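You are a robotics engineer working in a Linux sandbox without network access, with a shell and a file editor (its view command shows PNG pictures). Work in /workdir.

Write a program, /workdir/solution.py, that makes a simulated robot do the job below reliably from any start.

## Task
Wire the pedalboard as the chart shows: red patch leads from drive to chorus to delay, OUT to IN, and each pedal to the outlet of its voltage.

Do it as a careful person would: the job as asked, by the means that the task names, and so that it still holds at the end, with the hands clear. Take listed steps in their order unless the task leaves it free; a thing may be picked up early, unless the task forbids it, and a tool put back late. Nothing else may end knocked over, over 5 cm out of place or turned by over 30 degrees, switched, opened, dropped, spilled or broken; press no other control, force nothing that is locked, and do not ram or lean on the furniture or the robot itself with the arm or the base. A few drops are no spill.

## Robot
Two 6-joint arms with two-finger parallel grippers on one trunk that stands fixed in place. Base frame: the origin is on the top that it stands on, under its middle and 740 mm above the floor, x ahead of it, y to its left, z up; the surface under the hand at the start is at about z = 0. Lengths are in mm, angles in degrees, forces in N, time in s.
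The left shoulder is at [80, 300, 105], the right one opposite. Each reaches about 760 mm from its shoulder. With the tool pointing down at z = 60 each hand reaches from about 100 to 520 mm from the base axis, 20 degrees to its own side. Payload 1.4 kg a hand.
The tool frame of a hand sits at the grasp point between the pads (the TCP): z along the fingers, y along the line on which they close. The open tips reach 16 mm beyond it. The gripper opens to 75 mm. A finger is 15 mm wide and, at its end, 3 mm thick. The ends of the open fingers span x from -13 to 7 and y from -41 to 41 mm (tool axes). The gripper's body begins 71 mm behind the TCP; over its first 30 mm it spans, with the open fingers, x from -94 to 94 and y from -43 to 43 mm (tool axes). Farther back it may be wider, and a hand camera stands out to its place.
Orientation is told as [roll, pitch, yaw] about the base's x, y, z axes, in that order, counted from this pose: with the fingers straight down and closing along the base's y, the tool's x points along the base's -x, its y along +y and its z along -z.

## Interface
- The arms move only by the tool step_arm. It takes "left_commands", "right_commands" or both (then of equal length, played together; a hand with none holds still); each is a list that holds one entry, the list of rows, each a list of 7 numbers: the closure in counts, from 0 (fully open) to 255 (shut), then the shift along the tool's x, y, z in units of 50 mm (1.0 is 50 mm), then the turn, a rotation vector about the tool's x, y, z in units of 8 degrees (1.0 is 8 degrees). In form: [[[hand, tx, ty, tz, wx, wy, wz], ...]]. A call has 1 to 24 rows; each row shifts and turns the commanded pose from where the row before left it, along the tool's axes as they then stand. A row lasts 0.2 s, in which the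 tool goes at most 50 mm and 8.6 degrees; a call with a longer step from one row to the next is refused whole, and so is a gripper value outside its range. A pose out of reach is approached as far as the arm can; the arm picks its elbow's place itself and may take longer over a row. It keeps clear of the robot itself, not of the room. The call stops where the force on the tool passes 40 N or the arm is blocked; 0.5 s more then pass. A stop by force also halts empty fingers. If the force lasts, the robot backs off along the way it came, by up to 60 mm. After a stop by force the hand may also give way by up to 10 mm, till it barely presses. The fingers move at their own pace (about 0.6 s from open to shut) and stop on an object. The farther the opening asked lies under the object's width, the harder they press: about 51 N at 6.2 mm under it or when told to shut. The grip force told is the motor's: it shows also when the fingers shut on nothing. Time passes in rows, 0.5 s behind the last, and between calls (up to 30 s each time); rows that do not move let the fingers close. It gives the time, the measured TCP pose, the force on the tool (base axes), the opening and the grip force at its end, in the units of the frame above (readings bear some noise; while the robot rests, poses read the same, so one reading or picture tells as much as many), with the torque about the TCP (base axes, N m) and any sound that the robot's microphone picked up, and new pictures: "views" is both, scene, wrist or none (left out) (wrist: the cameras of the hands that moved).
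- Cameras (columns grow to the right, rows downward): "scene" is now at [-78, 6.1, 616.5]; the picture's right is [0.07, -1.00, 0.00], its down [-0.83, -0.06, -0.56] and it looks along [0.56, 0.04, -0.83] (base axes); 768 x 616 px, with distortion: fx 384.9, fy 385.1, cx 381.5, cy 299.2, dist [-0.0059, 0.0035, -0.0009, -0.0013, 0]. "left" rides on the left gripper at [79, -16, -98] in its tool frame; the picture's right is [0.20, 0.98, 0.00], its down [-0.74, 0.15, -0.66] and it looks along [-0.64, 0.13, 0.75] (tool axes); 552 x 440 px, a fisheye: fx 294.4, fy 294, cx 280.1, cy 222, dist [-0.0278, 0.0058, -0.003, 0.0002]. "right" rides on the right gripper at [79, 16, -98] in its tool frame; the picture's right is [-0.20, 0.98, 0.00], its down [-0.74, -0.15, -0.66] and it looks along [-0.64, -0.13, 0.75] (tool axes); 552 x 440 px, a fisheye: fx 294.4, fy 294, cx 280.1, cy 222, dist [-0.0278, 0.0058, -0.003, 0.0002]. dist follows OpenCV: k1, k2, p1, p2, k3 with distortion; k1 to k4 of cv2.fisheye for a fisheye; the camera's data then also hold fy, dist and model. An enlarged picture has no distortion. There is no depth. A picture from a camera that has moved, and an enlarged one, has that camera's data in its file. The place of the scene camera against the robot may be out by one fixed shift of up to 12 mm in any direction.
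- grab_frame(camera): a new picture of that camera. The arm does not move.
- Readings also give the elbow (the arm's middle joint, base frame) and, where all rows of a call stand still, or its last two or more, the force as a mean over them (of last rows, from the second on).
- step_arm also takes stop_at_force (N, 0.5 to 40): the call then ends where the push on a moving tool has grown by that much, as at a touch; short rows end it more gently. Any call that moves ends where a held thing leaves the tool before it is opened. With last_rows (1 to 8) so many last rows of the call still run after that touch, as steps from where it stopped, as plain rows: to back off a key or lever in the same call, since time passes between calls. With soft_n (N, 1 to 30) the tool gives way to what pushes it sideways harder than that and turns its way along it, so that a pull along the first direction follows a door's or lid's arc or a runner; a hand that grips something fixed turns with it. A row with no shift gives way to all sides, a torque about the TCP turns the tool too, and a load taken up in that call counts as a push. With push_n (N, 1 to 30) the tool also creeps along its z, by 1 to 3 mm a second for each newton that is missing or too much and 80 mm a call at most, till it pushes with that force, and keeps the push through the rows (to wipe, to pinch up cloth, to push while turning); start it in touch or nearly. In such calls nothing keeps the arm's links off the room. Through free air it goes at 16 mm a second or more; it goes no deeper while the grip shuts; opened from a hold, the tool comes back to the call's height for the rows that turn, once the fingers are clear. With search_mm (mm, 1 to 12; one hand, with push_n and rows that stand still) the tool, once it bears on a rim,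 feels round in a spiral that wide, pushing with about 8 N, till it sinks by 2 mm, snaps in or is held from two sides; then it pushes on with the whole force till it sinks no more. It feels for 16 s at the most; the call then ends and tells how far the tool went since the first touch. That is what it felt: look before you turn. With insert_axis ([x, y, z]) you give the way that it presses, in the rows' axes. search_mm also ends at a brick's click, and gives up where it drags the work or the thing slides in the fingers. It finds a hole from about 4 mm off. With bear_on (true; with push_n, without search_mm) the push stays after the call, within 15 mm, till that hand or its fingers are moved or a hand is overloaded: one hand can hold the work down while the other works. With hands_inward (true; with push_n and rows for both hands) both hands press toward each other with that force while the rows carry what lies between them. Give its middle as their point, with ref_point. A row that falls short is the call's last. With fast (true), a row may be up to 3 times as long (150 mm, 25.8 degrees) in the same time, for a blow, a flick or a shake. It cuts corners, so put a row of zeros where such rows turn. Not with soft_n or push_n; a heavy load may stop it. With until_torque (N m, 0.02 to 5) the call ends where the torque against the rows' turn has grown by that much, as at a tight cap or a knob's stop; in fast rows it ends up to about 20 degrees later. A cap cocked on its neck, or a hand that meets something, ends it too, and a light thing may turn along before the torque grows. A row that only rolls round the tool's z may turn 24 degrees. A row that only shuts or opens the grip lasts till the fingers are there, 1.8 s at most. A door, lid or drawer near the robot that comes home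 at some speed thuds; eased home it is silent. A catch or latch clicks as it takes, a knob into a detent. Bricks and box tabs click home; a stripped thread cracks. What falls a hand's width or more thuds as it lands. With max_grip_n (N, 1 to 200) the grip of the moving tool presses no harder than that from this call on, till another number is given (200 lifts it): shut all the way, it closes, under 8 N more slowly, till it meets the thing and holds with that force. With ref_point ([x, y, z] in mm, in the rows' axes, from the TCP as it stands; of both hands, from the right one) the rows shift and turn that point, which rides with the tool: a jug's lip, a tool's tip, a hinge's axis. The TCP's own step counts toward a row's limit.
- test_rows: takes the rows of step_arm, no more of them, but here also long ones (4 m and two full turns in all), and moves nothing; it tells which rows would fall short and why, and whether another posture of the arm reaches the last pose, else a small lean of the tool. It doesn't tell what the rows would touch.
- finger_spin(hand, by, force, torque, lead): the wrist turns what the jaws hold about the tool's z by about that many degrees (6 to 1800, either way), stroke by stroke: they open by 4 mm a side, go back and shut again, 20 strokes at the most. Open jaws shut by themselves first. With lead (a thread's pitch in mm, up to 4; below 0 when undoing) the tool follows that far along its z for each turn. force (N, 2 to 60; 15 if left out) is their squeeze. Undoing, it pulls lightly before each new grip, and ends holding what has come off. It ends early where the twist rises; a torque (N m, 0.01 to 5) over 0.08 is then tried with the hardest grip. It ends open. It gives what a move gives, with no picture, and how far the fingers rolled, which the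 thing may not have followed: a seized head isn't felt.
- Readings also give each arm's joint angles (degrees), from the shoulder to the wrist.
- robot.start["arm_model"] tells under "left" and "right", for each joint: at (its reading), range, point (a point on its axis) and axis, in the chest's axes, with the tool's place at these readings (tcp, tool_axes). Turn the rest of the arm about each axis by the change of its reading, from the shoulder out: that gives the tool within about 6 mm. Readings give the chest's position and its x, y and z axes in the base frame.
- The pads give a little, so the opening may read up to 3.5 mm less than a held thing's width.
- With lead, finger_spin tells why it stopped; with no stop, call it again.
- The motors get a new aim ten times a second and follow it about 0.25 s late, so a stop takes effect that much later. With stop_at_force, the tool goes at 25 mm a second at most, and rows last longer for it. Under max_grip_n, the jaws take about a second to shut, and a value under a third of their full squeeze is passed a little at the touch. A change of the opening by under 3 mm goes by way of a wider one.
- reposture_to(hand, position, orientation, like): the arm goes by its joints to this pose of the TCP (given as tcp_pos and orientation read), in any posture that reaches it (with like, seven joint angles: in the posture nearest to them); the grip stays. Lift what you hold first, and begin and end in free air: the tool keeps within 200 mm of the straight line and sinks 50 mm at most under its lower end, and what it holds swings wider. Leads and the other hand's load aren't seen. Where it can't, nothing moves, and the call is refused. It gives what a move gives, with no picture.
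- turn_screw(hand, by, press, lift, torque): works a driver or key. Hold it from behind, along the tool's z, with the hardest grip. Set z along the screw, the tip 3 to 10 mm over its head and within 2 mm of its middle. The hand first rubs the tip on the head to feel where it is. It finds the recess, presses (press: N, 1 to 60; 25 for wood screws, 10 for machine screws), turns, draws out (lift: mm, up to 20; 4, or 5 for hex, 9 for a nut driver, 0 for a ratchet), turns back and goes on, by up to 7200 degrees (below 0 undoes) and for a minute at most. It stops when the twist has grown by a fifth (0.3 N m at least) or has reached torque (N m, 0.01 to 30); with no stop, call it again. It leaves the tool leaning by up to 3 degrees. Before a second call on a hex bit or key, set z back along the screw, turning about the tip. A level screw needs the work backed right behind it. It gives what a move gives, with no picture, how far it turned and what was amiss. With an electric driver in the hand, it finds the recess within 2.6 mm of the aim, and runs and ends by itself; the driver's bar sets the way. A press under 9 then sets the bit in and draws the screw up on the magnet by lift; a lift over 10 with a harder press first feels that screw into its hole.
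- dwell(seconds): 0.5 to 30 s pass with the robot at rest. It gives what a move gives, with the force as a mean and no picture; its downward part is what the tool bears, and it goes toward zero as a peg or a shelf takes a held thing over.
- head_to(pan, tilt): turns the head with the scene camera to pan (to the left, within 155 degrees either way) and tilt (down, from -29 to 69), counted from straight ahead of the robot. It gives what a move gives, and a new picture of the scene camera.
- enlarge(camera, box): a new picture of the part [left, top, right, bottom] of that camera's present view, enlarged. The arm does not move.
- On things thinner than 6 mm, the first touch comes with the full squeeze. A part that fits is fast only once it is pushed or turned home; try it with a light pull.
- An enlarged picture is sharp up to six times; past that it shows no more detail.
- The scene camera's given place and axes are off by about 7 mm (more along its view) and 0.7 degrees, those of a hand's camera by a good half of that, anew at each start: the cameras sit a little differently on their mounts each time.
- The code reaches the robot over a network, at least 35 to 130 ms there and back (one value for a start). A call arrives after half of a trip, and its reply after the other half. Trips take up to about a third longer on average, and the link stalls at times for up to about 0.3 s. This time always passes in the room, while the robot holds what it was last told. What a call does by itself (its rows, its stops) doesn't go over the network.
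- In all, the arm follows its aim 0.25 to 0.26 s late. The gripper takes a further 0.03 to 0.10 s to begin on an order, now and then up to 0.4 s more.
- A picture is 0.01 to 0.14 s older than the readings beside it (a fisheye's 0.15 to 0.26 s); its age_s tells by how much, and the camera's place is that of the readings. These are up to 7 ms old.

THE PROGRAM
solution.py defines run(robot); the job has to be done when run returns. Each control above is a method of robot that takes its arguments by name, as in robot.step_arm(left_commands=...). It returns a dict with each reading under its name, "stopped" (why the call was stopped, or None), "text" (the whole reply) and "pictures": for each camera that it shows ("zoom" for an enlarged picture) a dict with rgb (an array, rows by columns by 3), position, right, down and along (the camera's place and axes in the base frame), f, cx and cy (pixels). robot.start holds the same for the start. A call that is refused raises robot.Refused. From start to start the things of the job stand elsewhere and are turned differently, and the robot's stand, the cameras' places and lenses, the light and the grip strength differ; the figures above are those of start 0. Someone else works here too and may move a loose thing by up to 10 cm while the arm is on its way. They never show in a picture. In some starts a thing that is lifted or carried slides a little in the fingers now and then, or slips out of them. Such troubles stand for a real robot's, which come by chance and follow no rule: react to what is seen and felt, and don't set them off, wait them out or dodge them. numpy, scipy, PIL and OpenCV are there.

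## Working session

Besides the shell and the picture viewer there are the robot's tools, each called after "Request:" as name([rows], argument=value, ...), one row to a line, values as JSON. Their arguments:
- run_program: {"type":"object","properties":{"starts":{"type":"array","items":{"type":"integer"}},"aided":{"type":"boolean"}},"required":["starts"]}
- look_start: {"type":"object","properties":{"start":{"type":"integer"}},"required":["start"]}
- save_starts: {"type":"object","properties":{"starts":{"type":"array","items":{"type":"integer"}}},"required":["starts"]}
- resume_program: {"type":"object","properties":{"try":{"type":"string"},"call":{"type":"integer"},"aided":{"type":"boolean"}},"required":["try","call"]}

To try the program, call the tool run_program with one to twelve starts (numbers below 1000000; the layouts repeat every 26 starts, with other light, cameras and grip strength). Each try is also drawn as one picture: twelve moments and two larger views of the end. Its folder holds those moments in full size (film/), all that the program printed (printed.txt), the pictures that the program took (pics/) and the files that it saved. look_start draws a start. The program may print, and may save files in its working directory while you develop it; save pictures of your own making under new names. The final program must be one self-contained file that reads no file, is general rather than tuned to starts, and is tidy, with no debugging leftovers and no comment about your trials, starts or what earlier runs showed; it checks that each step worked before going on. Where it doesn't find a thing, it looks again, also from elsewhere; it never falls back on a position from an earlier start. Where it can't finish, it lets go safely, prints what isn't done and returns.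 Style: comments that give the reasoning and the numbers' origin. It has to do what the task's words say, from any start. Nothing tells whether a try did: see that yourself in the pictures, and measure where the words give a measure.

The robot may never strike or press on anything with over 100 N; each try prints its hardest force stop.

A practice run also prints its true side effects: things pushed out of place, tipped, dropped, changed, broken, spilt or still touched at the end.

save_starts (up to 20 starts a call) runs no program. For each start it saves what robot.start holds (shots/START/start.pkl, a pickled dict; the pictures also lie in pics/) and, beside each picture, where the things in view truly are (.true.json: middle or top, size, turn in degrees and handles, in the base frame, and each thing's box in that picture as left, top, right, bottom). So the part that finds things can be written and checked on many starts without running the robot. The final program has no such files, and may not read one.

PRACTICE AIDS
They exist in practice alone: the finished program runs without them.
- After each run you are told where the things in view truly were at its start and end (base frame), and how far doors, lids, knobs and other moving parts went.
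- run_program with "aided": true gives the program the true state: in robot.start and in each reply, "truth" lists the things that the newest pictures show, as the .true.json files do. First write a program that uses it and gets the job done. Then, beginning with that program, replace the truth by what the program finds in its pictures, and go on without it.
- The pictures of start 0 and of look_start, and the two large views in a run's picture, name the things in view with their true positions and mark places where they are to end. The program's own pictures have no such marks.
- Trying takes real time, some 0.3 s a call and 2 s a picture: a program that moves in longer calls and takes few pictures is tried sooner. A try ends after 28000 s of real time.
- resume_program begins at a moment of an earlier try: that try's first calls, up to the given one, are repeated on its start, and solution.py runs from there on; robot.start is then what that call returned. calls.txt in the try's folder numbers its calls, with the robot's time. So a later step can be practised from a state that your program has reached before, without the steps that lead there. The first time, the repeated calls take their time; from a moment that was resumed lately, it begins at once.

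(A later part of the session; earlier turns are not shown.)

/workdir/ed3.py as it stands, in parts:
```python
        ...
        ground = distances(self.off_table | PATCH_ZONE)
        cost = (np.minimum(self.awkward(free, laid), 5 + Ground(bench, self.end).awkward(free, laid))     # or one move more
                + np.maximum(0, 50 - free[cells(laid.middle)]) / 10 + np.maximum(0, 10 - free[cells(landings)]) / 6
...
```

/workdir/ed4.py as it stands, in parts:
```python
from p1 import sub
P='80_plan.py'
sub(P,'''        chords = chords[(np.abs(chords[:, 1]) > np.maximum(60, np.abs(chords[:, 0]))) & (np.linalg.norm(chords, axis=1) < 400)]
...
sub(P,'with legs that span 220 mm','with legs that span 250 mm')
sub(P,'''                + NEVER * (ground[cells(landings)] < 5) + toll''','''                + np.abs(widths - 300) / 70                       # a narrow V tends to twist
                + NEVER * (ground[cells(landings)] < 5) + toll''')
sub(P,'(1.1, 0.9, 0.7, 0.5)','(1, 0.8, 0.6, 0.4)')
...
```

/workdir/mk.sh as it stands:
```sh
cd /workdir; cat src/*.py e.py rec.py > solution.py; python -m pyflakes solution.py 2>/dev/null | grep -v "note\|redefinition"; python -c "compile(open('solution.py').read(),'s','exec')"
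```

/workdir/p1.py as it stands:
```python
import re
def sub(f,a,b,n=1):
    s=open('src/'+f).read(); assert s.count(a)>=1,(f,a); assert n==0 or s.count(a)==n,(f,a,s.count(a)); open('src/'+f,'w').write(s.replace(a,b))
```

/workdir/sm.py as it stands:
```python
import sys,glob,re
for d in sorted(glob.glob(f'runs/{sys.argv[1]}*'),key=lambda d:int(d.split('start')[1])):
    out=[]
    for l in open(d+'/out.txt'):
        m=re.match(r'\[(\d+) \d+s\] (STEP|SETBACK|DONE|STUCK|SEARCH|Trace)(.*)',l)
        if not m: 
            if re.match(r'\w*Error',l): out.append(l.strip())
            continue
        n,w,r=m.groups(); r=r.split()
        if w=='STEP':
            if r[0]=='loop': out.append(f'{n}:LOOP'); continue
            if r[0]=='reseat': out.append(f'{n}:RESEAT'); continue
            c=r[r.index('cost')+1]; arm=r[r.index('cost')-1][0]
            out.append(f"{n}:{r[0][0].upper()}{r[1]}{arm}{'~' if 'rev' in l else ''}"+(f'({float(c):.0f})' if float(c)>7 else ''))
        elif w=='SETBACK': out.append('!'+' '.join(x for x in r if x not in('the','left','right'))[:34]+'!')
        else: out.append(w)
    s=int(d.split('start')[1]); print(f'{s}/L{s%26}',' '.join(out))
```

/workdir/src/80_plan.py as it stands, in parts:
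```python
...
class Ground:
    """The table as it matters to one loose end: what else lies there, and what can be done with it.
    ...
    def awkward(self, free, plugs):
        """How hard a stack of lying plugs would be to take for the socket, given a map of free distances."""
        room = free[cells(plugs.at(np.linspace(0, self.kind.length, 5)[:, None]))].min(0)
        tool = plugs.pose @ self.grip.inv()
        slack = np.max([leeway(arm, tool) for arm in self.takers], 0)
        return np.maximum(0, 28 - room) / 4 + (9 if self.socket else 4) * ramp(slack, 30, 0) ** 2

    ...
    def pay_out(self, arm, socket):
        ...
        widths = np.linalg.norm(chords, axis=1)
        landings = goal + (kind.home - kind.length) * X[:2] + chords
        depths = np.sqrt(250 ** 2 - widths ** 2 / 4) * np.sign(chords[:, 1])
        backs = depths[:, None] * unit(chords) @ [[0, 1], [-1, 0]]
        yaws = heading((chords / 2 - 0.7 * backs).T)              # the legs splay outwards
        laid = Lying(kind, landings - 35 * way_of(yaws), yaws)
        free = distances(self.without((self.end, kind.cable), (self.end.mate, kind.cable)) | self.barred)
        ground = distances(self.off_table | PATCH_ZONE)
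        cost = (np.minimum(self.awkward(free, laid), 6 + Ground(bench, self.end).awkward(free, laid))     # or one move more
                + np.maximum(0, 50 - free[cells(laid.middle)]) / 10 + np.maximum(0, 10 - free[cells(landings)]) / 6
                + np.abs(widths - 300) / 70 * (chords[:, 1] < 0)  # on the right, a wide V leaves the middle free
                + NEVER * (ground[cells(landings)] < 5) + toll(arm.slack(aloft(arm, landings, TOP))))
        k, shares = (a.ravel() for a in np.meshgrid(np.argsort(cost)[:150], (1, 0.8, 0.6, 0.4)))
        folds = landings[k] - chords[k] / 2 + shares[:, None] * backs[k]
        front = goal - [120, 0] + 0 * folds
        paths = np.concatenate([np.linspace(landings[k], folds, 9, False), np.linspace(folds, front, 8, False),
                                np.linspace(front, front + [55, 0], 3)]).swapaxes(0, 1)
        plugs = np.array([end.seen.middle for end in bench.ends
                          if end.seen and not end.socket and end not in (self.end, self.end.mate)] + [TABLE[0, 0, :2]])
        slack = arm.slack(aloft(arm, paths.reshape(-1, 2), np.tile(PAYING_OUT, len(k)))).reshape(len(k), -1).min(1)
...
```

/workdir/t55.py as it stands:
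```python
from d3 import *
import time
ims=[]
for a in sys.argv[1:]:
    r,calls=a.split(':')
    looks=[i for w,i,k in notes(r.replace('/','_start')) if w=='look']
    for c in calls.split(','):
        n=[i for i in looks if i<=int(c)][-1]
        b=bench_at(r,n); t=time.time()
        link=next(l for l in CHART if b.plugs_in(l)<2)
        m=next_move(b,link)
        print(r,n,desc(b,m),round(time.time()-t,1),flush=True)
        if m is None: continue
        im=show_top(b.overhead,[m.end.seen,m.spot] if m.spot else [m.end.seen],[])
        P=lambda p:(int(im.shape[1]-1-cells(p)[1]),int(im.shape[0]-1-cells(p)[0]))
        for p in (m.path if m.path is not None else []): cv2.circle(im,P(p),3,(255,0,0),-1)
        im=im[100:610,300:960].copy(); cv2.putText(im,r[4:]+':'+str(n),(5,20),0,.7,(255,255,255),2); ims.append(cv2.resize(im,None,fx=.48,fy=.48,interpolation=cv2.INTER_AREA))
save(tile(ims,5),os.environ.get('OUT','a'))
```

View /workdir/v/a.png

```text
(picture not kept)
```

```bash
cd /workdir && cat > ed5.py <<'EOF'
from p1 import sub
P='80_plan.py'
sub(P,'''                + np.abs(widths - 300) / 70                       # a narrow V tends to twist
''','''                + np.abs(widths - 300) / 70 * (chords[:, 1] < 0)  # on the right, a wide V leaves the middle free
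''')
sub(P,'5 + Ground(bench, self.end).awkward(free, laid))','6 + Ground(bench, self.end).awkward(free, laid))')
EOF
PYTHONPATH=. python ed5.py; cat e.py; sh mk.sh; python t55.py 030/144:96 030/146:309 030/147:96 030/152:312 030/160:342 030/164:96 032/186:221 032/190:124 2>&1 | grep -v "^   " | cut -d' ' -f1-3,8-
```

```text
STEPS=50
030/144 91 ('hoist', 'r', 2.9, ('supply', 2), ([-81.0, -81.0], 30), '') 0.3
030/146 306 ('hoist', 'r', 5.0, ('supply', 2), ([37.0, -469.0], -24), '') 1.1
030/147 91 ('hoist', 'r', 1.8, ('supply', 2), ([-82.0, -95.0], 28), '') 0.3
030/152 308 ('hoist', 'r', 2.6, ('supply', 2), ([-107.0, -295.0], -42), '') 0.4
030/160 337 ('hoist', 'r', 1.7, ('supply', 2), ([37.0, -469.0], -24), '') 1.1
030/164 90 ('hoist', 'l', 2.3, ('supply', 2), ([-95.0, -268.0], -35), '') 0.4
032/186 214 ('hoist', 'r', 2.0, ('supply', 2), ([66.0, -458.0], -17), '') 0.1
032/190 111 ('hoist', 'l', 7.0, ('supply', 2), ([-82.0, -95.0], 28), '') 0.8
```

Request:
run_program(starts=[182,183,184,185,187,188,192,193,197,201])

```text
start 182: the program ran to its end; ended at 1050 s after 910 calls; force stops 0; side effects: none; picture: runs/033_start182/film.png
truly, at the start (base frame, mm): red patch lead middle [158.0, 316.0, 3.0]; patch plug middle [229.0, 239.0, 7.0], turned -14.0 degrees; patch plug middle [195.0, 218.0, 7.0], turned -22.0 degrees; red patch lead middle [331.0, 256.0, 3.0]; patch plug middle [349.0, 153.0, 7.0], turned -47.0 degrees; patch plug middle [309.0, 154.0, 7.0], turned -55.0 degrees; black power lead middle [218.0, -146.0, 2.0]; black power plug middle [221.0, 5.0, 6.0], turned -1.0 degrees; black power plug middle [261.0, -1.0, 6.0], turned 2.0 degrees; black power lead middle [339.0, -130.0, 2.0]; black power plug middle [314.0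, 11.0, 6.0], turned 24.0 degrees; black power plug middle [352.0, 23.0, 6.0], turned 24.0 degrees; black power lead middle [467.0, -275.0, 2.0]; black power plug middle [597.0, -199.0, 6.0], turned -60.0 degrees; black power plug middle [612.0, -236.0, 6.0], turned -56.0 degrees; pedalboard middle [458.0, 83.0, 40.0], turned -90.0 degrees
truly, at the end (base frame, mm): red patch lead middle [280.0, 211.0, 26.0]; patch plug middle [380.0, 239.0, 40.0], turned 49.0 degrees; patch plug middle [380.0, 181.0, 40.0], turned 67.0 degrees; red patch lead middle [281.0, 93.0, 21.0]; patch plug middle [381.0, 121.0, 40.0], turned -88.0 degrees; patch plug middle [381.0, 63.0, 40.0], turned 78.0 degrees; black power lead middle [252.0, 49.0, 22.0]; black power plug middle [374.0, 151.0, 40.0], turned -92.0 degrees; black power plug middle [375.0, -59.0, 40.0], turned -66.0 degrees; black power lead middle [298.0, 69.0, 31.0]; black power plug middle [375.0, -131.0, 40.0], turned -87.0 degrees; black power plug middle [374.0, 269.0, 40.0], turned -90.0 degrees; black power lead middle [240.0, -46.0, 18.0]; black power plug middle [375.0, -95.0, 40.0], turned -94.0 degrees; black power plug middle [374.0, 33.0, 40.0], turned -104.0 degrees; pedalboard middle [458.0, 83.0, 40.0], turned -90.0 degrees

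start 183: the program ran to its end; ended at 709 s after 682 calls; force stops 0; side effects: none; picture: runs/033_start183/film.png
truly, at the start (base frame, mm): red patch lead middle [180.0, 204.0, 3.0]; patch plug middle [220.0, 107.0, 7.0], turned -34.0 degrees; patch plug middle [181.0, 100.0, 7.0], turned -42.0 degrees; red patch lead middle [346.0, 268.0, 3.0]; patch plug middle [348.0, 163.0, 7.0], turned -56.0 degrees; patch plug middle [308.0, 170.0, 7.0], turned -64.0 degrees; black power lead middle [250.0, -223.0, 4.0]; black power plug middle [226.0, -73.0, 6.0], turned 3.0 degrees; black power plug middle [266.0, -75.0, 5.0], turned 3.0 degrees; black power lead middle [321.0, -199.0, 2.0]; black power plug middle [313.0, -48.0, 6.0], turned 3.0 degrees; black power plug middle [352.0, -52.0, 6.0], turned 9.0 degrees; black power lead middle [271.0, -328.0, 3.0]; black power plug middle [420.0, -300.0, 6.0], turned -85.0 degrees; black power plug middle [422.0, -340.0, 6.0], turned -60.0 degrees; pedalboard middle [463.0, -12.0, 40.0], turned -89.0 degrees
truly, at the end (base frame, mm): red patch lead middle [285.0, -6.0, 26.0]; patch plug middle [386.0, 25.0, 40.0], turned -88.0 degrees; patch plug middle [386.0, -33.0, 40.0], turned 69.0 degrees; red patch lead middle [283.0, 112.0, 28.0]; patch plug middle [384.0, 143.0, 40.0], turned -88.0 degrees; patch plug middle [385.0, 85.0, 40.0], turned 85.0 degrees; black power lead middle [256.0, -55.0, 19.0]; black power plug middle [382.0, -155.0, 40.0], turned -88.0 degrees; black power plug middle [379.0, 55.0, 40.0], turned -89.0 degrees; black power lead middle [285.0, -29.0, 28.0]; black power plug middle [383.0, -227.0, 40.0], turned -85.0 degrees; black power plug middle [377.0,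 173.0, 40.0], turned -87.0 degrees; black power lead middle [246.0, -136.0, 25.0]; black power plug middle [381.0, -63.0, 40.0], turned -77.0 degrees; black power plug middle [382.0, -191.0, 40.0], turned -94.0 degrees; pedalboard middle [463.0, -12.0, 40.0], turned -89.0 degrees

start 184: the program ran to its end; ended at 934 s after 883 calls; force stops 0; side effects: none; picture: runs/033_start184/film.png
truly, at the start (base frame, mm): red patch lead middle [184.0, 208.0, 3.0]; patch plug middle [263.0, 139.0, 7.0], turned -8.0 degrees; patch plug middle [231.0, 114.0, 7.0], turned -16.0 degrees; red patch lead middle [329.0, 259.0, 3.0]; patch plug middle [355.0, 157.0, 7.0], turned -43.0 degrees; patch plug middle [315.0, 155.0, 7.0], turned -51.0 degrees; black power lead middle [277.0, -196.0, 2.0]; black power plug middle [226.0, -54.0, 6.0], turned 20.0 degrees; black power plug middle [265.0, -46.0, 6.0], turned 23.0 degrees; black power lead middle [367.0, -169.0, 2.0]; black power plug middle [314.0, -39.0, 6.0], turned 39.0 degrees; black power plug middle [348.0, -18.0, 6.0], turned 40.0 degrees; black power lead middle [267.0, -360.0, 2.0]; black power plug middle [417.0, -348.0, 6.0], turned -86.0 degrees; black power plug middle [415.0, -388.0, 6.0], turned -83.0 degrees; pedalboard middle [471.0, 3.0, 40.0], turned -90.0 degrees
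truly, at the end (base frame, mm): red patch lead middle [293.0, 11.0, 25.0]; patch plug middle [394.0, 41.0, 40.0], turned -89.0 degrees; patch plug middle [394.0, -17.0, 40.0], turned -78.0 degrees; red patch lead middle [293.0, 129.0, 28.0]; patch plug middle [394.0, 159.0, 40.0], turned -88.0 degrees; patch plug middle [394.0, 101.0, 40.0], turned 79.0 degrees; black power lead middle [263.0, -41.0, 17.0]; black power plug middle [388.0, -139.0, 40.0], turned -78.0 degrees; black power plug middle [388.0, 71.0, 40.0], turned 93.0 degrees; black power lead middle [298.0, -10.0, 28.0]; black power plug middle [388.0, -211.0, 40.0], turned -88.0 degrees; black power plug middle [388.0, 189.0, 40.0], turned -89.0 degrees; black power lead middle [254.0, -118.0, 16.0]; black power plug middle [388.0, -175.0, 40.0], turned -91.0 degrees; black power plug middle [388.0, -47.0, 40.0], turned 90.0 degrees; pedalboard middle [471.0, 3.0, 40.0], turned -90.0 degrees

start 185: the program ran to its end; ended at 715 s after 688 calls; force stops 0; side effects: none; picture: runs/033_start185/film.png
truly, at the start (base frame, mm): red patch lead middle [266.0, 319.0, 3.0]; patch plug middle [275.0, 214.0, 7.0], turned -52.0 degrees; patch plug middle [235.0, 219.0, 7.0], turned -60.0 degrees; red patch lead middle [199.0, 187.0, 3.0]; patch plug middle [265.0, 105.0, 7.0], turned -18.0 degrees; patch plug middle [229.0, 87.0, 7.0], turned -26.0 degrees; black power lead middle [217.0, -224.0, 2.0]; black power plug middle [227.0, -74.0, 6.0], turned -4.0 degrees; black power plug middle [266.0, -82.0, 6.0], turned 0.0 degrees; black power lead middle [348.0, -148.0, 2.0]; black power plug middle [329.0, 2.0, 6.0], turned 7.0 degrees; black power plug middle [369.0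, 1.0, 6.0], turned 10.0 degrees; black power lead middle [472.0, -224.0, 28.0]; black power plug middle [616.0, -242.0, 6.0], turned 53.0 degrees; black power plug middle [600.0, -279.0, 6.0], turned 65.0 degrees; pedalboard middle [465.0, 8.0, 40.0], turned -91.0 degrees
truly, at the end (base frame, mm): red patch lead middle [289.0, 137.0, 26.0]; patch plug middle [390.0, 165.0, 40.0], turned -89.0 degrees; patch plug middle [390.0, 107.0, 40.0], turned 80.0 degrees; red patch lead middle [288.0, 18.0, 25.0]; patch plug middle [389.0, 47.0, 40.0], turned -90.0 degrees; patch plug middle [388.0, -11.0, 40.0], turned 76.0 degrees; black power lead middle [279.0, -2.0, 21.0]; black power plug middle [385.0, 195.0, 40.0], turned 81.0 degrees; black power plug middle [379.0, -205.0, 40.0], turned 76.0 degrees; black power lead middle [257.0, -30.0, 18.0]; black power plug middle [380.0, -133.0, 40.0], turned -86.0 degrees; black power plug middle [383.0, 77.0, 40.0], turned 88.0 degrees; black power lead middle [256.0, -128.0, 19.0]; black power plug middle [382.0, -41.0, 40.0], turned 88.0 degrees; black power plug middle [380.0, -169.0, 40.0], turned 90.0 degrees; pedalboard middle [466.0, 8.0, 40.0], turned -91.0 degrees

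start 187: the program ran to its end; ended at 776 s after 744 calls; force stops 0; side effects: none; picture: runs/033_start187/film.png
truly, at the start (base frame, mm): red patch lead middle [216.0, 229.0, 3.0]; patch plug middle [237.0, 127.0, 7.0], turned -45.0 degrees; patch plug middle [197.0, 127.0, 7.0], turned -53.0 degrees; red patch lead middle [354.0, 281.0, 3.0]; patch plug middle [358.0, 177.0, 7.0], turned -55.0 degrees; patch plug middle [318.0, 183.0, 7.0], turned -63.0 degrees; black power lead middle [299.0, -217.0, 7.0]; black power plug middle [218.0, -93.0, 6.0], turned 12.0 degrees; black power plug middle [255.0, -72.0, 5.0], turned 24.0 degrees; black power lead middle [322.0, -136.0, 4.0]; black power plug middle [330.0, 12.0, 5.0], turned -10.0 degrees; black power plug middle [370.0, 8.0, 5.0], turned -9.0 degrees; black power lead middle [309.0, -204.0, 4.0]; black power plug middle [449.0, -262.0, 5.0], turned 54.0 degrees; black power plug middle [425.0, -296.0, 5.0], turned -117.0 degrees; pedalboard middle [471.0, 53.0, 40.0], turned -90.0 degrees
truly, at the end (base frame, mm): red patch lead middle [293.0, 64.0, 24.0]; patch plug middle [394.0, 91.0, 40.0], turned -89.0 degrees; patch plug middle [394.0, 33.0, 40.0], turned 83.0 degrees; red patch lead middle [293.0, 179.0, 28.0]; patch plug middle [394.0, 209.0, 40.0], turned -89.0 degrees; patch plug middle [394.0, 151.0, 40.0], turned 84.0 degrees; black power lead middle [301.0, -15.0, 29.0]; black power plug middle [388.0, -125.0, 40.0], turned -90.0 degrees; black power plug middle [388.0, 3.0, 40.0], turned 94.0 degrees; black power lead middle [267.0, 12.0, 18.0]; black power plug middle [388.0, -89.0, 40.0], turned -87.0 degrees; black power plug middle [388.0, 121.0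, 40.0], turned -87.0 degrees; black power lead middle [312.0, 40.0, 30.0]; black power plug middle [388.0, -161.0, 40.0], turned 89.0 degrees; black power plug middle [388.0, 239.0, 40.0], turned 91.0 degrees; pedalboard middle [471.0, 53.0, 40.0], turned -90.0 degrees

start 188: the program ran to its end; ended at 809 s after 782 calls; force stops 0; side effects: none; picture: runs/033_start188/film.png
truly, at the start (base frame, mm): red patch lead middle [242.0, 355.0, 3.0]; patch plug middle [214.0, 254.0, 7.0], turned -113.0 degrees; patch plug middle [179.0, 272.0, 7.0], turned -39.0 degrees; red patch lead middle [304.0, 413.0, 3.0]; patch plug middle [340.0, 316.0, 7.0], turned -158.0 degrees; patch plug middle [301.0, 308.0, 7.0], turned -3.0 degrees; black power lead middle [277.0, 70.0, 2.0]; black power plug middle [300.0, 216.0, 6.0], turned -7.0 degrees; black power plug middle [339.0, 208.0, 6.0], turned -6.0 degrees; black power lead middle [363.0, -100.0, 2.0]; black power plug middle [311.0, 42.0, 6.0], turned 20.0 degrees; black power plug middle [350.0, 50.0, 6.0], turned 23.0 degrees; black power lead middle [410.0, -319.0, 2.0]; black power plug middle [520.0, -216.0, 6.0], turned -47.0 degrees; black power plug middle [543.0, -249.0, 6.0], turned -44.0 degrees; pedalboard middle [463.0, 105.0, 40.0], turned -91.0 degrees
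truly, at the end (base frame, mm): red patch lead middle [295.0, 127.0, 23.0]; patch plug middle [386.0, 86.0, 40.0], turned 17.0 degrees; patch plug middle [387.0, 144.0, 40.0], turned 88.0 degrees; red patch lead middle [286.0, 233.0, 27.0]; patch plug middle [388.0, 262.0, 40.0], turned -89.0 degrees; patch plug middle [387.0, 204.0, 40.0], turned 75.0 degrees; black power lead middle [256.0, 67.0, 17.0]; black power plug middle [378.0, -36.0, 40.0], turned -78.0 degrees; black power plug middle [381.0, 174.0, 40.0], turned -87.0 degrees; black power lead middle [301.0, 94.0, 29.0]; black power plug middle [377.0, -107.0, 40.0], turned -86.0 degrees; black power plug middle [382.0, 292.0, 40.0], turned 2.0 degrees; black power lead middle [243.0, -19.0, 16.0]; black power plug middle [378.0, -72.0, 40.0], turned -83.0 degrees; black power plug middle [379.0, 56.0, 40.0], turned -67.0 degrees; pedalboard middle [463.0, 105.0, 40.0], turned -91.0 degrees

start 192: the program ran to its end; ended at 740 s after 735 calls; force stops 0; side effects: none; picture: runs/033_start192/film.png
truly, at the start (base frame, mm): red patch lead middle [197.0, 378.0, 3.0]; patch plug middle [225.0, 277.0, 7.0], turned -41.0 degrees; patch plug middle [186.0, 274.0, 7.0], turned -49.0 degrees; red patch lead middle [271.0, 326.0, 3.0]; patch plug middle [311.0, 229.0, 7.0], turned -35.0 degrees; patch plug middle [271.0, 222.0, 7.0], turned -43.0 degrees; black power lead middle [186.0, -177.0, 2.0]; black power plug middle [190.0, -26.0, 6.0], turned -2.0 degrees; black power plug middle [230.0, -33.0, 6.0], turned 1.0 degrees; black power lead middle [306.0, -34.0, 2.0]; black power plug middle [212.0, 84.0, 6.0], turned 38.0 degrees; black power plug middle [247.0,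 105.0, 6.0], turned 41.0 degrees; black power lead middle [301.0, -335.0, 2.0]; black power plug middle [435.0, -265.0, 6.0], turned -63.0 degrees; black power plug middle [448.0, -303.0, 6.0], turned -60.0 degrees; pedalboard middle [413.0, 60.0, 40.0], turned -90.0 degrees
truly, at the end (base frame, mm): red patch lead middle [254.0, 211.0, 24.0]; patch plug middle [337.0, 158.0, 40.0], turned 84.0 degrees; patch plug middle [337.0, 216.0, 40.0], turned 90.0 degrees; red patch lead middle [236.0, 70.0, 23.0]; patch plug middle [336.0, 98.0, 40.0], turned -89.0 degrees; patch plug middle [336.0, 40.0, 40.0], turned 39.0 degrees; black power lead middle [213.0, 18.0, 21.0]; black power plug middle [330.0, 128.0, 40.0], turned 90.0 degrees; black power plug middle [329.0, -82.0, 40.0], turned -85.0 degrees; black power lead middle [253.0, 46.0, 31.0]; black power plug middle [329.0, -154.0, 40.0], turned -88.0 degrees; black power plug middle [331.0, 246.0, 40.0], turned -90.0 degrees; black power lead middle [213.0, -99.0, 19.0]; black power plug middle [329.0, -118.0, 40.0], turned -84.0 degrees; black power plug middle [330.0, 10.0, 40.0], turned 86.0 degrees; pedalboard middle [413.0, 60.0, 40.0], turned -90.0 degrees

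start 193: the program ran to its end; ended at 1038 s after 949 calls; force stops 0; side effects: none; picture: runs/033_start193/film.png
truly, at the start (base frame, mm): red patch lead middle [224.0, 233.0, 5.0]; patch plug middle [188.0, 135.0, 7.0], turned -31.0 degrees; patch plug middle [162.0, 150.0, 7.0], turned -28.0 degrees; red patch lead middle [273.0, 207.0, 3.0]; patch plug middle [292.0, 105.0, 7.0], turned -162.0 degrees; patch plug middle [259.0, 104.0, 7.0], turned -56.0 degrees; black power lead middle [228.0, -197.0, 3.0]; black power plug middle [210.0, -46.0, 5.0], turned 4.0 degrees; black power plug middle [253.0, -49.0, 5.0], turned -2.0 degrees; black power lead middle [289.0, -172.0, 2.0]; black power plug middle [297.0, -22.0, 6.0], turned 30.0 degrees; black power plug middle [336.0, -28.0, 6.0], turned 20.0 degrees; black power lead middle [494.0, -353.0, 2.0]; black power plug middle [605.0, -251.0, 6.0], turned -47.0 degrees; black power plug middle [628.0, -284.0, 6.0], turned -44.0 degrees; pedalboard middle [463.0, -3.0, 40.0], turned -89.0 degrees
truly, at the end (base frame, mm): red patch lead middle [292.0, 127.0, 31.0]; patch plug middle [387.0, 153.0, 40.0], turned 91.0 degrees; patch plug middle [387.0, 95.0, 40.0], turned 93.0 degrees; red patch lead middle [288.0, 6.0, 21.0]; patch plug middle [388.0, 35.0, 40.0], turned -88.0 degrees; patch plug middle [388.0, -23.0, 40.0], turned 76.0 degrees; black power lead middle [258.0, -44.0, 17.0]; black power plug middle [383.0, -145.0, 40.0], turned -88.0 degrees; black power plug middle [381.0, 65.0, 40.0], turned 119.0 degrees; black power lead middle [304.0, -16.0, 32.0]; black power plug middle [383.0, -216.0, 40.0], turned 87.0 degrees; black power plug middle [381.0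, 183.0, 41.0], turned -98.0 degrees; black power lead middle [250.0, -133.0, 17.0]; black power plug middle [383.0, -181.0, 40.0], turned -96.0 degrees; black power plug middle [382.0, -53.0, 40.0], turned 86.0 degrees; pedalboard middle [465.0, -2.0, 40.0], turned -90.0 degrees

start 197: the program ran to its end; ended at 691 s after 658 calls; force stops 0; side effects: none; picture: runs/033_start197/film.png
truly, at the start (base frame, mm): red patch lead middle [258.0, 178.0, 3.0]; patch plug middle [281.0, 76.0, 7.0], turned -45.0 degrees; patch plug middle [241.0, 75.0, 7.0], turned -52.0 degrees; red patch lead middle [366.0, 260.0, 3.0]; patch plug middle [362.0, 156.0, 7.0], turned -108.0 degrees; patch plug middle [323.0, 165.0, 7.0], turned -46.0 degrees; black power lead middle [252.0, -156.0, 2.0]; black power plug middle [216.0, -17.0, 6.0], turned 27.0 degrees; black power plug middle [253.0, -3.0, 6.0], turned 28.0 degrees; black power lead middle [389.0, -241.0, 2.0]; black power plug middle [303.0, -117.0, 6.0], turned 35.0 degrees; black power plug middle [339.0, -99.0, 6.0], turned 38.0 degrees; black power lead middle [471.0, -380.0, 2.0]; black power plug middle [589.0, -287.0, 6.0], turned -52.0 degrees; black power plug middle [610.0, -321.0, 6.0], turned -49.0 degrees; pedalboard middle [471.0, 3.0, 40.0], turned -90.0 degrees
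truly, at the end (base frame, mm): red patch lead middle [294.0, 11.0, 23.0]; patch plug middle [394.0, 41.0, 40.0], turned -88.0 degrees; patch plug middle [394.0, -17.0, 40.0], turned 82.0 degrees; red patch lead middle [293.0, 129.0, 27.0]; patch plug middle [394.0, 159.0, 40.0], turned -89.0 degrees; patch plug middle [394.0, 101.0, 40.0], turned -86.0 degrees; black power lead middle [265.0, -38.0, 19.0]; black power plug middle [388.0, -139.0, 40.0], turned -62.0 degrees; black power plug middle [388.0, 71.0, 40.0], turned -83.0 degrees; black power lead middle [310.0, -10.0, 33.0]; black power plug middle [388.0, -211.0, 40.0], turned -88.0 degrees; black power plug middle [388.0, 189.0, 40.0], turned -93.0 degrees; black power lead middle [253.0, -124.0, 20.0]; black power plug middle [388.0, -175.0, 40.0], turned -95.0 degrees; black power plug middle [388.0, -47.0, 40.0], turned 173.0 degrees; pedalboard middle [471.0, 3.0, 40.0], turned -90.0 degrees

start 201: the program ran to its end; ended at 719 s after 732 calls; force stops 0; side effects: none; picture: runs/033_start201/film.png
truly, at the start (base frame, mm): red patch lead middle [230.0, 315.0, 3.0]; patch plug middle [247.0, 211.0, 7.0], turned -116.0 degrees; patch plug middle [207.0, 213.0, 7.0], turned -30.0 degrees; red patch lead middle [184.0, 149.0, 3.0]; patch plug middle [214.0, 49.0, 7.0], turned -108.0 degrees; patch plug middle [174.0, 45.0, 7.0], turned -23.0 degrees; black power lead middle [244.0, -183.0, 3.0]; black power plug middle [176.0, -49.0, 5.0], turned 19.0 degrees; black power plug middle [213.0, -36.0, 5.0], turned 19.0 degrees; black power lead middle [204.0, -78.0, 5.0]; black power plug middle [273.0, 53.0, 6.0], turned -33.0 degrees; black power plug middle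 [306.0, 30.0, 6.0], turned -25.0 degrees; black power lead middle [357.0, -306.0, 2.0]; black power plug middle [492.0, -373.0, 6.0], turned -118.0 degrees; black power plug middle [470.0, -406.0, 6.0], turned -119.0 degrees; pedalboard middle [413.0, -24.0, 40.0], turned -91.0 degrees
truly, at the end (base frame, mm): red patch lead middle [236.0, 103.0, 27.0]; patch plug middle [337.0, 133.0, 40.0], turned -90.0 degrees; patch plug middle [337.0, 75.0, 40.0], turned -88.0 degrees; red patch lead middle [235.0, -13.0, 24.0]; patch plug middle [336.0, 15.0, 40.0], turned -89.0 degrees; patch plug middle [336.0, -43.0, 40.0], turned 80.0 degrees; black power lead middle [254.0, -39.0, 32.0]; black power plug middle [331.0, 162.0, 40.0], turned -88.0 degrees; black power plug middle [327.0, -237.0, 40.0], turned -89.0 degrees; black power lead middle [210.0, -64.0, 21.0]; black power plug middle [328.0, -165.0, 40.0], turned -59.0 degrees; black power plug middle [330.0, 45.0, 40.0], turned -87.0 degrees; black power lead middle [227.0, -176.0, 21.0]; black power plug middle [329.0, -73.0, 40.0], turned 75.0 degrees; black power plug middle [328.0, -201.0, 40.0], turned -97.0 degrees; steel rule middle [120.0, 540.0, 201.0], turned 8.0 degrees
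```

```bash
cd /workdir; cp -r src src_old8; python sm.py 033; grep -h "drawn" runs/033*/out.txt | sed 's/.*\[\(.*\)\]/\1/' | awk '{print int($1/2)*2}' | sort -n | uniq -c | awk '{printf "%s×%s ",$1,$2}'; echo; grep "held back\|short\|test \|refused" runs/033*/out.txt | cut -c10-230
```

```text
182/L0 57:H8r 123:H4r 188:P2l 251:P3l 301:C1r~(19) 332:P0l 381:T1l 412:P1l 453:R4r 502:R4r 554:T5l(7) !hand doesn't feel one power cable! 568:T5l(10) !hand doesn't feel one power cable! 582:T5l(12) 604:C5r 648:P5l 693:C9r 740:P9l 788:H6r 851:P7r DONE
183/L1 53:H4r 118:H6r 177:P2l 242:P3r 296:P0l(17) 354:P1l 398:C7r 440:P7l 496:P5r 564:H8r 624:P9r DONE
184/L2 53:H4r 113:H6r !hand holds 0.3 mm instead of 10.8! 142:H7r !hand holds 0.1 mm instead of 10.8! 172:C6l~ 205:H6r 265:P3l 326:P2r 379:P1l(14) 436:P0l 477:C9r 513:C8r(9) 550:R6r 597:C8r(8) 644:P8l 695:P5r 762:H9r(10) 824:P7r DONE
185/L3 40:T5r 72:H8r 140:H6r 200:P0l 262:P1r 311:P3l(16) 374:P2l 420:P7l 481:P9r 557:H4r 630:P5r DONE
187/L5 49:H8r 116:H6r(9) !hand holds 1.6 mm instead of 10.8! 157:H7r 221:H4r(9) 295:P0l 357:P1r 414:P3l(11) 471:P2l 515:C6r 563:P6l 614:P9r 671:T5r 700:P5l DONE
188/L6 53:H4r 121:H8r 181:P2l(18) 252:T3l 277:P3l 329:P1l(19) 384:P0l 427:P9l !hand holds 0.0 mm instead of 10.8! 456:C9r 490:P9l 537:C5r 581:P5l 647:H6r 716:P7r DONE
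192/L10 52:H8r 117:H7r 182:P1l(15) 243:P0r 285:T3l(24) 309:P3l(27) 366:T2l(13) 396:P2l 442:P6l 490:P9r 567:H4r 632:P5r 691:LOOP !arm was stopped (stopped in row 1 ! 712:LOOP DONE
193/L11 53:H4r 125:H8r 186:P1l(7) 245:P0r 294:C2r~(17) 327:P2l(8) 393:RESEAT 415:P3l 463:T9r(14) !hand doesn't feel one power cable! 477:R8r 527:P9l !hand holds 0.0 mm instead of 10.8! 554:C9r 598:P9l 649:P5r 708:H7r !hand holds 0.0 mm instead of 10.8! 732:T6r !hand doesn't feel one power cable! 746:T6r(8) !hand doesn't feel one power cable! 760:T6r(10) !hand doesn't feel one power cable! 774:T6r(12) !hand doesn't feel one power cable! 788:T6r(14) !hand doesn't feel one power cable! 802:T6r(17) 832:H6r 893:P7r DONE
197/L15 53:H4r 117:H8r 174:T9r 200:P2l 258:P3r 306:P1l(15) 365:P0l 413:P9l 464:P5r 535:H6r 600:P7r DONE
201/L19 53:H4r 122:H8r 183:P1l 238:P0r 287:P2l(20) 350:P3l 398:C9r 443:P9l !hand holds 0.0 mm instead of 10.8! 470:P9l(8) 521:P5r 589:H6r 649:P7r 709:LOOP DONE
5×0 60×2 106×4 54×6 10×8 3×10 3×12 1×14 1×16 1×18 
start183/out.txt:[173 210s]    test left hand would fall short: row 2 (row 2: the arm would meet the robot's body; short by 45.0 mm and 0.0 degrees; another posture of the arm reaches the last pose)
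start187/out.txt:[294 342s]    test left hand would fall short: row 1, 2 (row 1: the arm would meet the robot's body; short by 37.0 mm and 9.0 degrees; another posture of the arm reaches the last pose)
```

```bash
cd /workdir && for s in 184 187 188 193 201; do grep -B16 "SETBACK the .* holds" runs/033_start$s/out.txt | grep -v "look base\|sight\|tip \|pushed\|entered\|touched\|before\|down 1[69]" | cut -c1-150; echo; done | head -120
```

```text
[113 130s] STEP hoist 6 [-88.4 -41.6] 123 right cost 4.5 ('supply', 2) ([-81.0, -81.0], 30) ('pitch', 20, '')
[115 140s]    fit 0.57 [ 4.2 -2.5 -0.3] [-0.   1.  -0.7]
[118 144s]    down 6.5 [ 1.   1.2  1.8  0.3 -0.1 -0. ] [-0.8  0.4  2.8]
[119 145s]    round 11.5 0.1
[120 146s]    down -1 [-0.1  1.7  7.9  0.2 -0.   0. ] [2.2 0.4 9.7]
[123 149s]    fit 0.61 [-0.2  0.6  0.6] [ 0.   0.9 -0.4]
[126 153s]    down 6.5 [ 1.7  0.3  3.9  0.3 -0.5 -0.1] [ 1.  -0.6  2.1]
[127 154s]    round 11.7 0.0
[128 155s]    down -1 [-0.2  0.9  7.4  0.3 -0.3 -0. ] [-0.6 -0.6  6.3]
[129 156s] SETBACK the right hand holds 0.3 mm instead of 10.8
[142 163s] STEP hoist 7 [-54.8 -20. ] 123 right cost 6.6 ('supply', 2) ([-81.0, -81.0], 30) ('pitch', 20, '')
[144 173s]    fit 0.57 [ 4.3 -2.5 -0.3] [-0.   1.  -0.6]
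[147 176s]    down 6.5 [ 0.7  0.4  2.1  0.1 -0.1 -0. ] [ 0.5 -0.9  2.6]
[148 178s]    round 11.9 0.1
[149 178s]    down -1 [-0.2 -0.7  7.4  0.   0.1 -0.1] [1.9 0.8 8.2]
[152 181s]    fit 0.61 [-0.6 -0.2  1. ] [0.  0.7 0.1]
[155 185s]    down 6.5 [-0.6  0.7  0.9  0.2 -0.1  0. ] [ 0.6 -0.8  2.3]
[156 186s]    round 12.2 0.1
[157 187s]    down -1 [-0.  -0.   6.5  0.1 -0.1 -0.2] [1.  1.8 8.2]
[158 188s] SETBACK the right hand holds 0.1 mm instead of 10.8

[116 132s] STEP hoist 6 [-31.1 -93.1] 31 right cost 8.8 ('supply', 2) ([66.0, -458.0], -17) ('pitch', 20, '')
[118 140s]    fit 0.55 [ 4.3  1.4 -1.4] [-0.   2.3 -3.4]
[121 144s]    down 6.5 [ 0.1 -2.8 -1.  -0.5  0.3  0.1] [-1.8 -0.3  2.8]
[122 145s]    round 11.6 1.1
[123 146s]    down -1 [-1.5 -0.2  5.5 -0.2  0.3  0.4] [ 0.7 -0.9  7. ]
[130 152s]    drawn [7.5 1.4]
[130 152s]    gap 1.6
[130 152s] SETBACK the right hand holds 1.6 mm instead of 10.8

[427 458s] STEP plug 9 [-70.2 -97.6] 65 left cost 1.8 ('drive', 1) None ('pitch', 20, '')
[429 466s]    fit 0.54 [ 1.4 -1.2  0.8] [0.  1.6 1. ]
[432 469s]    down 6.5 [ 0.9  1.6 -0.3  0.4  0.3  0. ] [-1.7  1.5  1.3]
[433 470s]    round 12.7 5.8
[434 471s]    down -1 [-0.5 -0.   7.   0.3 -0.  -0.4] [ 3.  -2.4  8.4]
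[437 474s]    fit 0.52 [1.4 1.7 1.6] [-0.   1.4 -7. ]
[440 478s]    down 6.5 [-0.  -0.9  3.7 -0.5 -0.2  0.1] [-1.4 -1.2  1.2]
[441 479s]    round 11.4 0.0
[442 480s]    down -1 [ 0.7 -1.3  7.3 -0.5 -0.3  0. ] [-0.8 -1.6  4.8]
[443 481s] SETBACK the left hand holds 0.0 mm instead of 10.8

[527 593s] STEP plug 9 [-81.5 -79.2] 44 left cost 2.5 ('drive', 1) None ('pitch', 20, '')
[529 600s]    fit 0.53 [-0.9 -4.   0.5] [ 0.   1.1 -0.5]
[532 604s]    down 6.5 [-0.2 -2.2  2.6 -0.4 -0.2  0.2] [-1.   0.3  0.9]
[533 605s]    round 11.8 0.1
[534 606s]    down -1 [ 0.5  0.3  6.6  0.1 -0.  -0.1] [ 2.6 -6.7  7.9]
[537 609s]    fit 0.55 [-1.  -0.3  0.8] [-0.   1.3  2.2]
[540 612s]    down 6.5 [ 0.9 -0.7  2.1 -0.1 -0.1 -0.2] [ 2.4 -3.2  1.3]
[541 614s]    round 12.0 0.1
[542 615s]    down -1 [-0.4 -0.6  5.4 -0.3  0.1  0.2] [ 2.2 -4.6  5.9]
[543 616s] SETBACK the left hand holds 0.0 mm instead of 10.8
--
[708 763s] STEP hoist 7 [ 235.6 -282.8] 31 right cost 4.7 ('supply', 1) ([23.0, -445.0], -29) ('pitch', 30, '')
[710 772s]    fit 0.53 [-4.7  0.1 -1.3] [-0.   0.9  3. ]
[713 776s]    down 6.5 [ 0.2  1.   2.1  0.2 -0.2 -0.2] [ 2.9 -0.1  2.9]
[714 777s]    round 11.4 0.0
[715 778s]    down -1 [ 1.4 -0.5  7.3  0.2 -0.6  0.2] [5.2 0.1 6. ]
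[718 781s]    fit 0.53 [ 1.3  1.3 -0.7] [-0.   1.1  0.4]
[721 785s]    down 6.5 [-0.3 -0.4  0.3 -0.1 -0.  -0.1] [ 0.1 -0.8  2.5]
[722 786s]    round 12.3 1.8
[723 787s]    down -1 [ 0.1  0.4  7.   0.  -0.2  0.1] [-0.7  0.3  3.6]
[724 788s] SETBACK the right hand holds 0.0 mm instead of 10.8

[411 421s]    gap 9.5
[432 437s]    drawn [6.2 1.3]
[443 444s] STEP plug 9 [-67.1 -95.5] 37 left cost 2.2 ('drive', 1) None ('pitch', 20, '')
[445 452s]    fit 0.59 [ 0.4 -3.2  0.5] [ 0.   0.5 -0.3]
[448 455s]    down 6.5 [ 1.6 -0.8  5.1 -0.6 -0.1 -0.1] [ 1.1 -2.5  2.2]
[449 456s]    round 11.5 0.0
[450 457s]    down -1 [-1.1  1.   8.3  0.1 -0.  -0.3] [ 1.9 -5.4  7.4]
[453 460s]    fit 0.57 [ 0.4  0.7 -0.1] [-0.   1.1  0.6]
[456 463s]    down 6.5 [-1.3  0.2 -0.4  0.2  0.1 -0.1] [ 0.5 -0.6  1.9]
[457 465s]    round 12.7 6.0
[458 466s]    down -1 [0.2 0.5 6.2 0.1 0.1 0.1] [ 0.9 -4.2  6.9]
[459 467s] SETBACK the left hand holds 0.0 mm instead of 10.8
```

```bash
cd /workdir && for s in 182 193; do grep -B6 "SETBACK the .* feel" runs/033_start$s/out.txt | grep -v "look base\|down 1[69]" | cut -c1-170; done; grep -h "pinch" runs/030*/out.txt runs/032*/out.txt runs/033*/out.txt | awk '{printf "(%s %s) ", $4,$5}'
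```

```text
[554 671s] STEP tow 5 [-41.  -3.] 57 left cost 7.3 None ([-139.0, -84.0], 38) ([-80.0, -54.0], [-193.0, -119.0])
[556 679s]    cable at (np.float64(0.9638811849099238), array([ 1.8, -1.6, -0. ]))
[559 682s]    down -1.5 [ 2.1 -0.2  8.3 -0.6 -0.2  0.5] [-1.1 -1.7  6.8]
[560 684s]    pinch 1.8 3.2
[560 684s] SETBACK the left hand doesn't feel one power cable
--
[568 690s] STEP tow 5 [-39.8  -2.7] 53 left cost 9.5 None ([-137.0, -85.0], 36) ([-93.0, -67.0], [-205.0, -132.0])
[570 699s]    cable at (np.float64(1.0144649876323182), array([ 1.7, -1.7, -0. ]))
[573 702s]    down -1.5 [ 0.7 -1.6  5.1 -0.7 -0.6 -0.1] [ 0.4 -0.3  2.8]
[574 703s]    pinch 1.1 0.0
[574 703s] SETBACK the left hand doesn't feel one power cable
[463 499s] STEP tow 9 [-22.6  25.1] 63 right cost 14.2 None ([-162.0, -65.0], 28) ([-74.0, -52.0], [-248.0, -98.0])
[465 508s]    cable at (np.float64(0.9259385932255383), array([-1.2,  1. ,  0. ]))
[468 511s]    down -1.5 [ 1.4  1.5  9.8  0.8 -0.7  0. ] [ 0.3 -1.6  7.2]
[469 512s]    pinch 1.6 0.0
[469 512s] SETBACK the right hand doesn't feel one power cable
--
[732 794s] STEP tow 6 [ 212.3 -249.4] 32 right cost 6.4 None ([102.0, -319.0], 30) ([34.0, -365.0], [-79.0, -430.0])
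[734 802s]    cable at (np.float64(0.6817372916528017), array([ 1.2, -1.6, -0. ]))
[737 805s]    down -1.5 [ 1.3  1.6 -0.2  0.  -0.   0.4] [-0.6 -1.9  3.1]
[738 807s]    pinch 1.9 0.1
[738 807s] SETBACK the right hand doesn't feel one power cable
--
[746 812s] STEP tow 6 [ 212.2 -249.3] 32 right cost 8.2 None ([102.0, -318.0], 31) ([49.0, -354.0], [-63.0, -419.0])
[748 819s]    cable at (np.float64(0.6807436429937024), array([ 1.4, -1.9, -0. ]))
[751 822s]    down -1.5 [-0.5 -0.7  0.6 -0.2 -0.  -0.3] [-0.1  0.6  2.5]
[752 824s]    pinch 2.0 0.1
[752 824s] SETBACK the right hand doesn't feel one power cable
--
[760 829s] STEP tow 6 [ 211.8 -249.8] 32 right cost 10.3 None ([102.0, -320.0], 30) ([17.0, -378.0], [-96.0, -443.0])
[762 836s]    cable at (np.float64(0.5327493727207184), array([ 3.1, -3.1, -0. ]))
[765 840s]    down -1.5 [-0.9 -0.1  0.7 -0.   0.1 -0. ] [0.9 0.7 2.5]
[766 841s]    pinch 1.6 0.1
[766 841s] SETBACK the right hand doesn't feel one power cable
--
[774 846s] STEP tow 6 [ 211.9 -249.8] 32 right cost 12.3 None ([126.0, -309.0], 30) ([-1.0, -402.0], [-92.0, -454.0])
[776 854s]    cable at (np.float64(0.8560154671240444), array([ 1.3, -0.9,  0. ]))
[779 858s]    down -1.5 [-0.2  0.3 -0.3  0.1 -0.1  0.1] [0.3 1.1 2.1]
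[780 859s]    pinch 1.7 0.0
[780 859s] SETBACK the right hand doesn't feel one power cable
--
[788 865s] STEP tow 6 [ 212.5 -249.3] 32 right cost 14.4 None ([130.0, -313.0], 29) ([3.0, -420.0], [-88.0, -473.0])
[790 872s]    cable at (np.float64(0.9042268358364947), array([-6. , -3.2, -0. ]))
[793 876s]    down -1.5 [ 0.2 -1.2  3.6 -0.  -0.4  0.3] [ 0.8 -0.   2. ]
[794 877s]    pinch 1.4 0.1
[794 877s] SETBACK the right hand doesn't feel one power cable
(3.8 5.4) (4.5 9.6) (4.0 27.6) (3.0 11.8) (2.8 11.0) (3.0 10.5) (3.2 10.9) (3.0 10.4) (3.2 9.8) (4.4 10.3) (4.2 8.4) (4.4 8.5) (3.1 10.6) (3.0 12.4) (4.7 25.6) (2.9 9.4) (2.9 6.5) (3.2 10.7) (2.4 6.9) (5.1 27.2) (3.1 14.3) (3.0 9.9) (2.9 10.1) (3.0 9.7) (4.4 6.9) (2.8 12.6) (3.2 10.2) (4.0 4.3) (4.2 11.7) (3.6 17.1) (2.3 7.9) (2.8 13.1) (3.0 12.1) (3.3 11.4) (3.1 10.2) (3.0 11.4) (3.0 11.0) (3.2 10.0) (3.1 10.4) (2.6 51.3) (1.8 3.2) (1.1 0.0) (3.2 10.2) (2.9 11.5) (3.0 12.4) (2.6 55.1) (4.2 19.6) (3.9 14.6) (1.8 50.9) (1.8 50.5) (1.6 0.0) (1.9 0.1) (2.0 0.1) (1.6 0.1) (1.7 0.0) (1.4 0.1) (3.0 10.9) (2.9 11.2) (3.0 10.0) 
```

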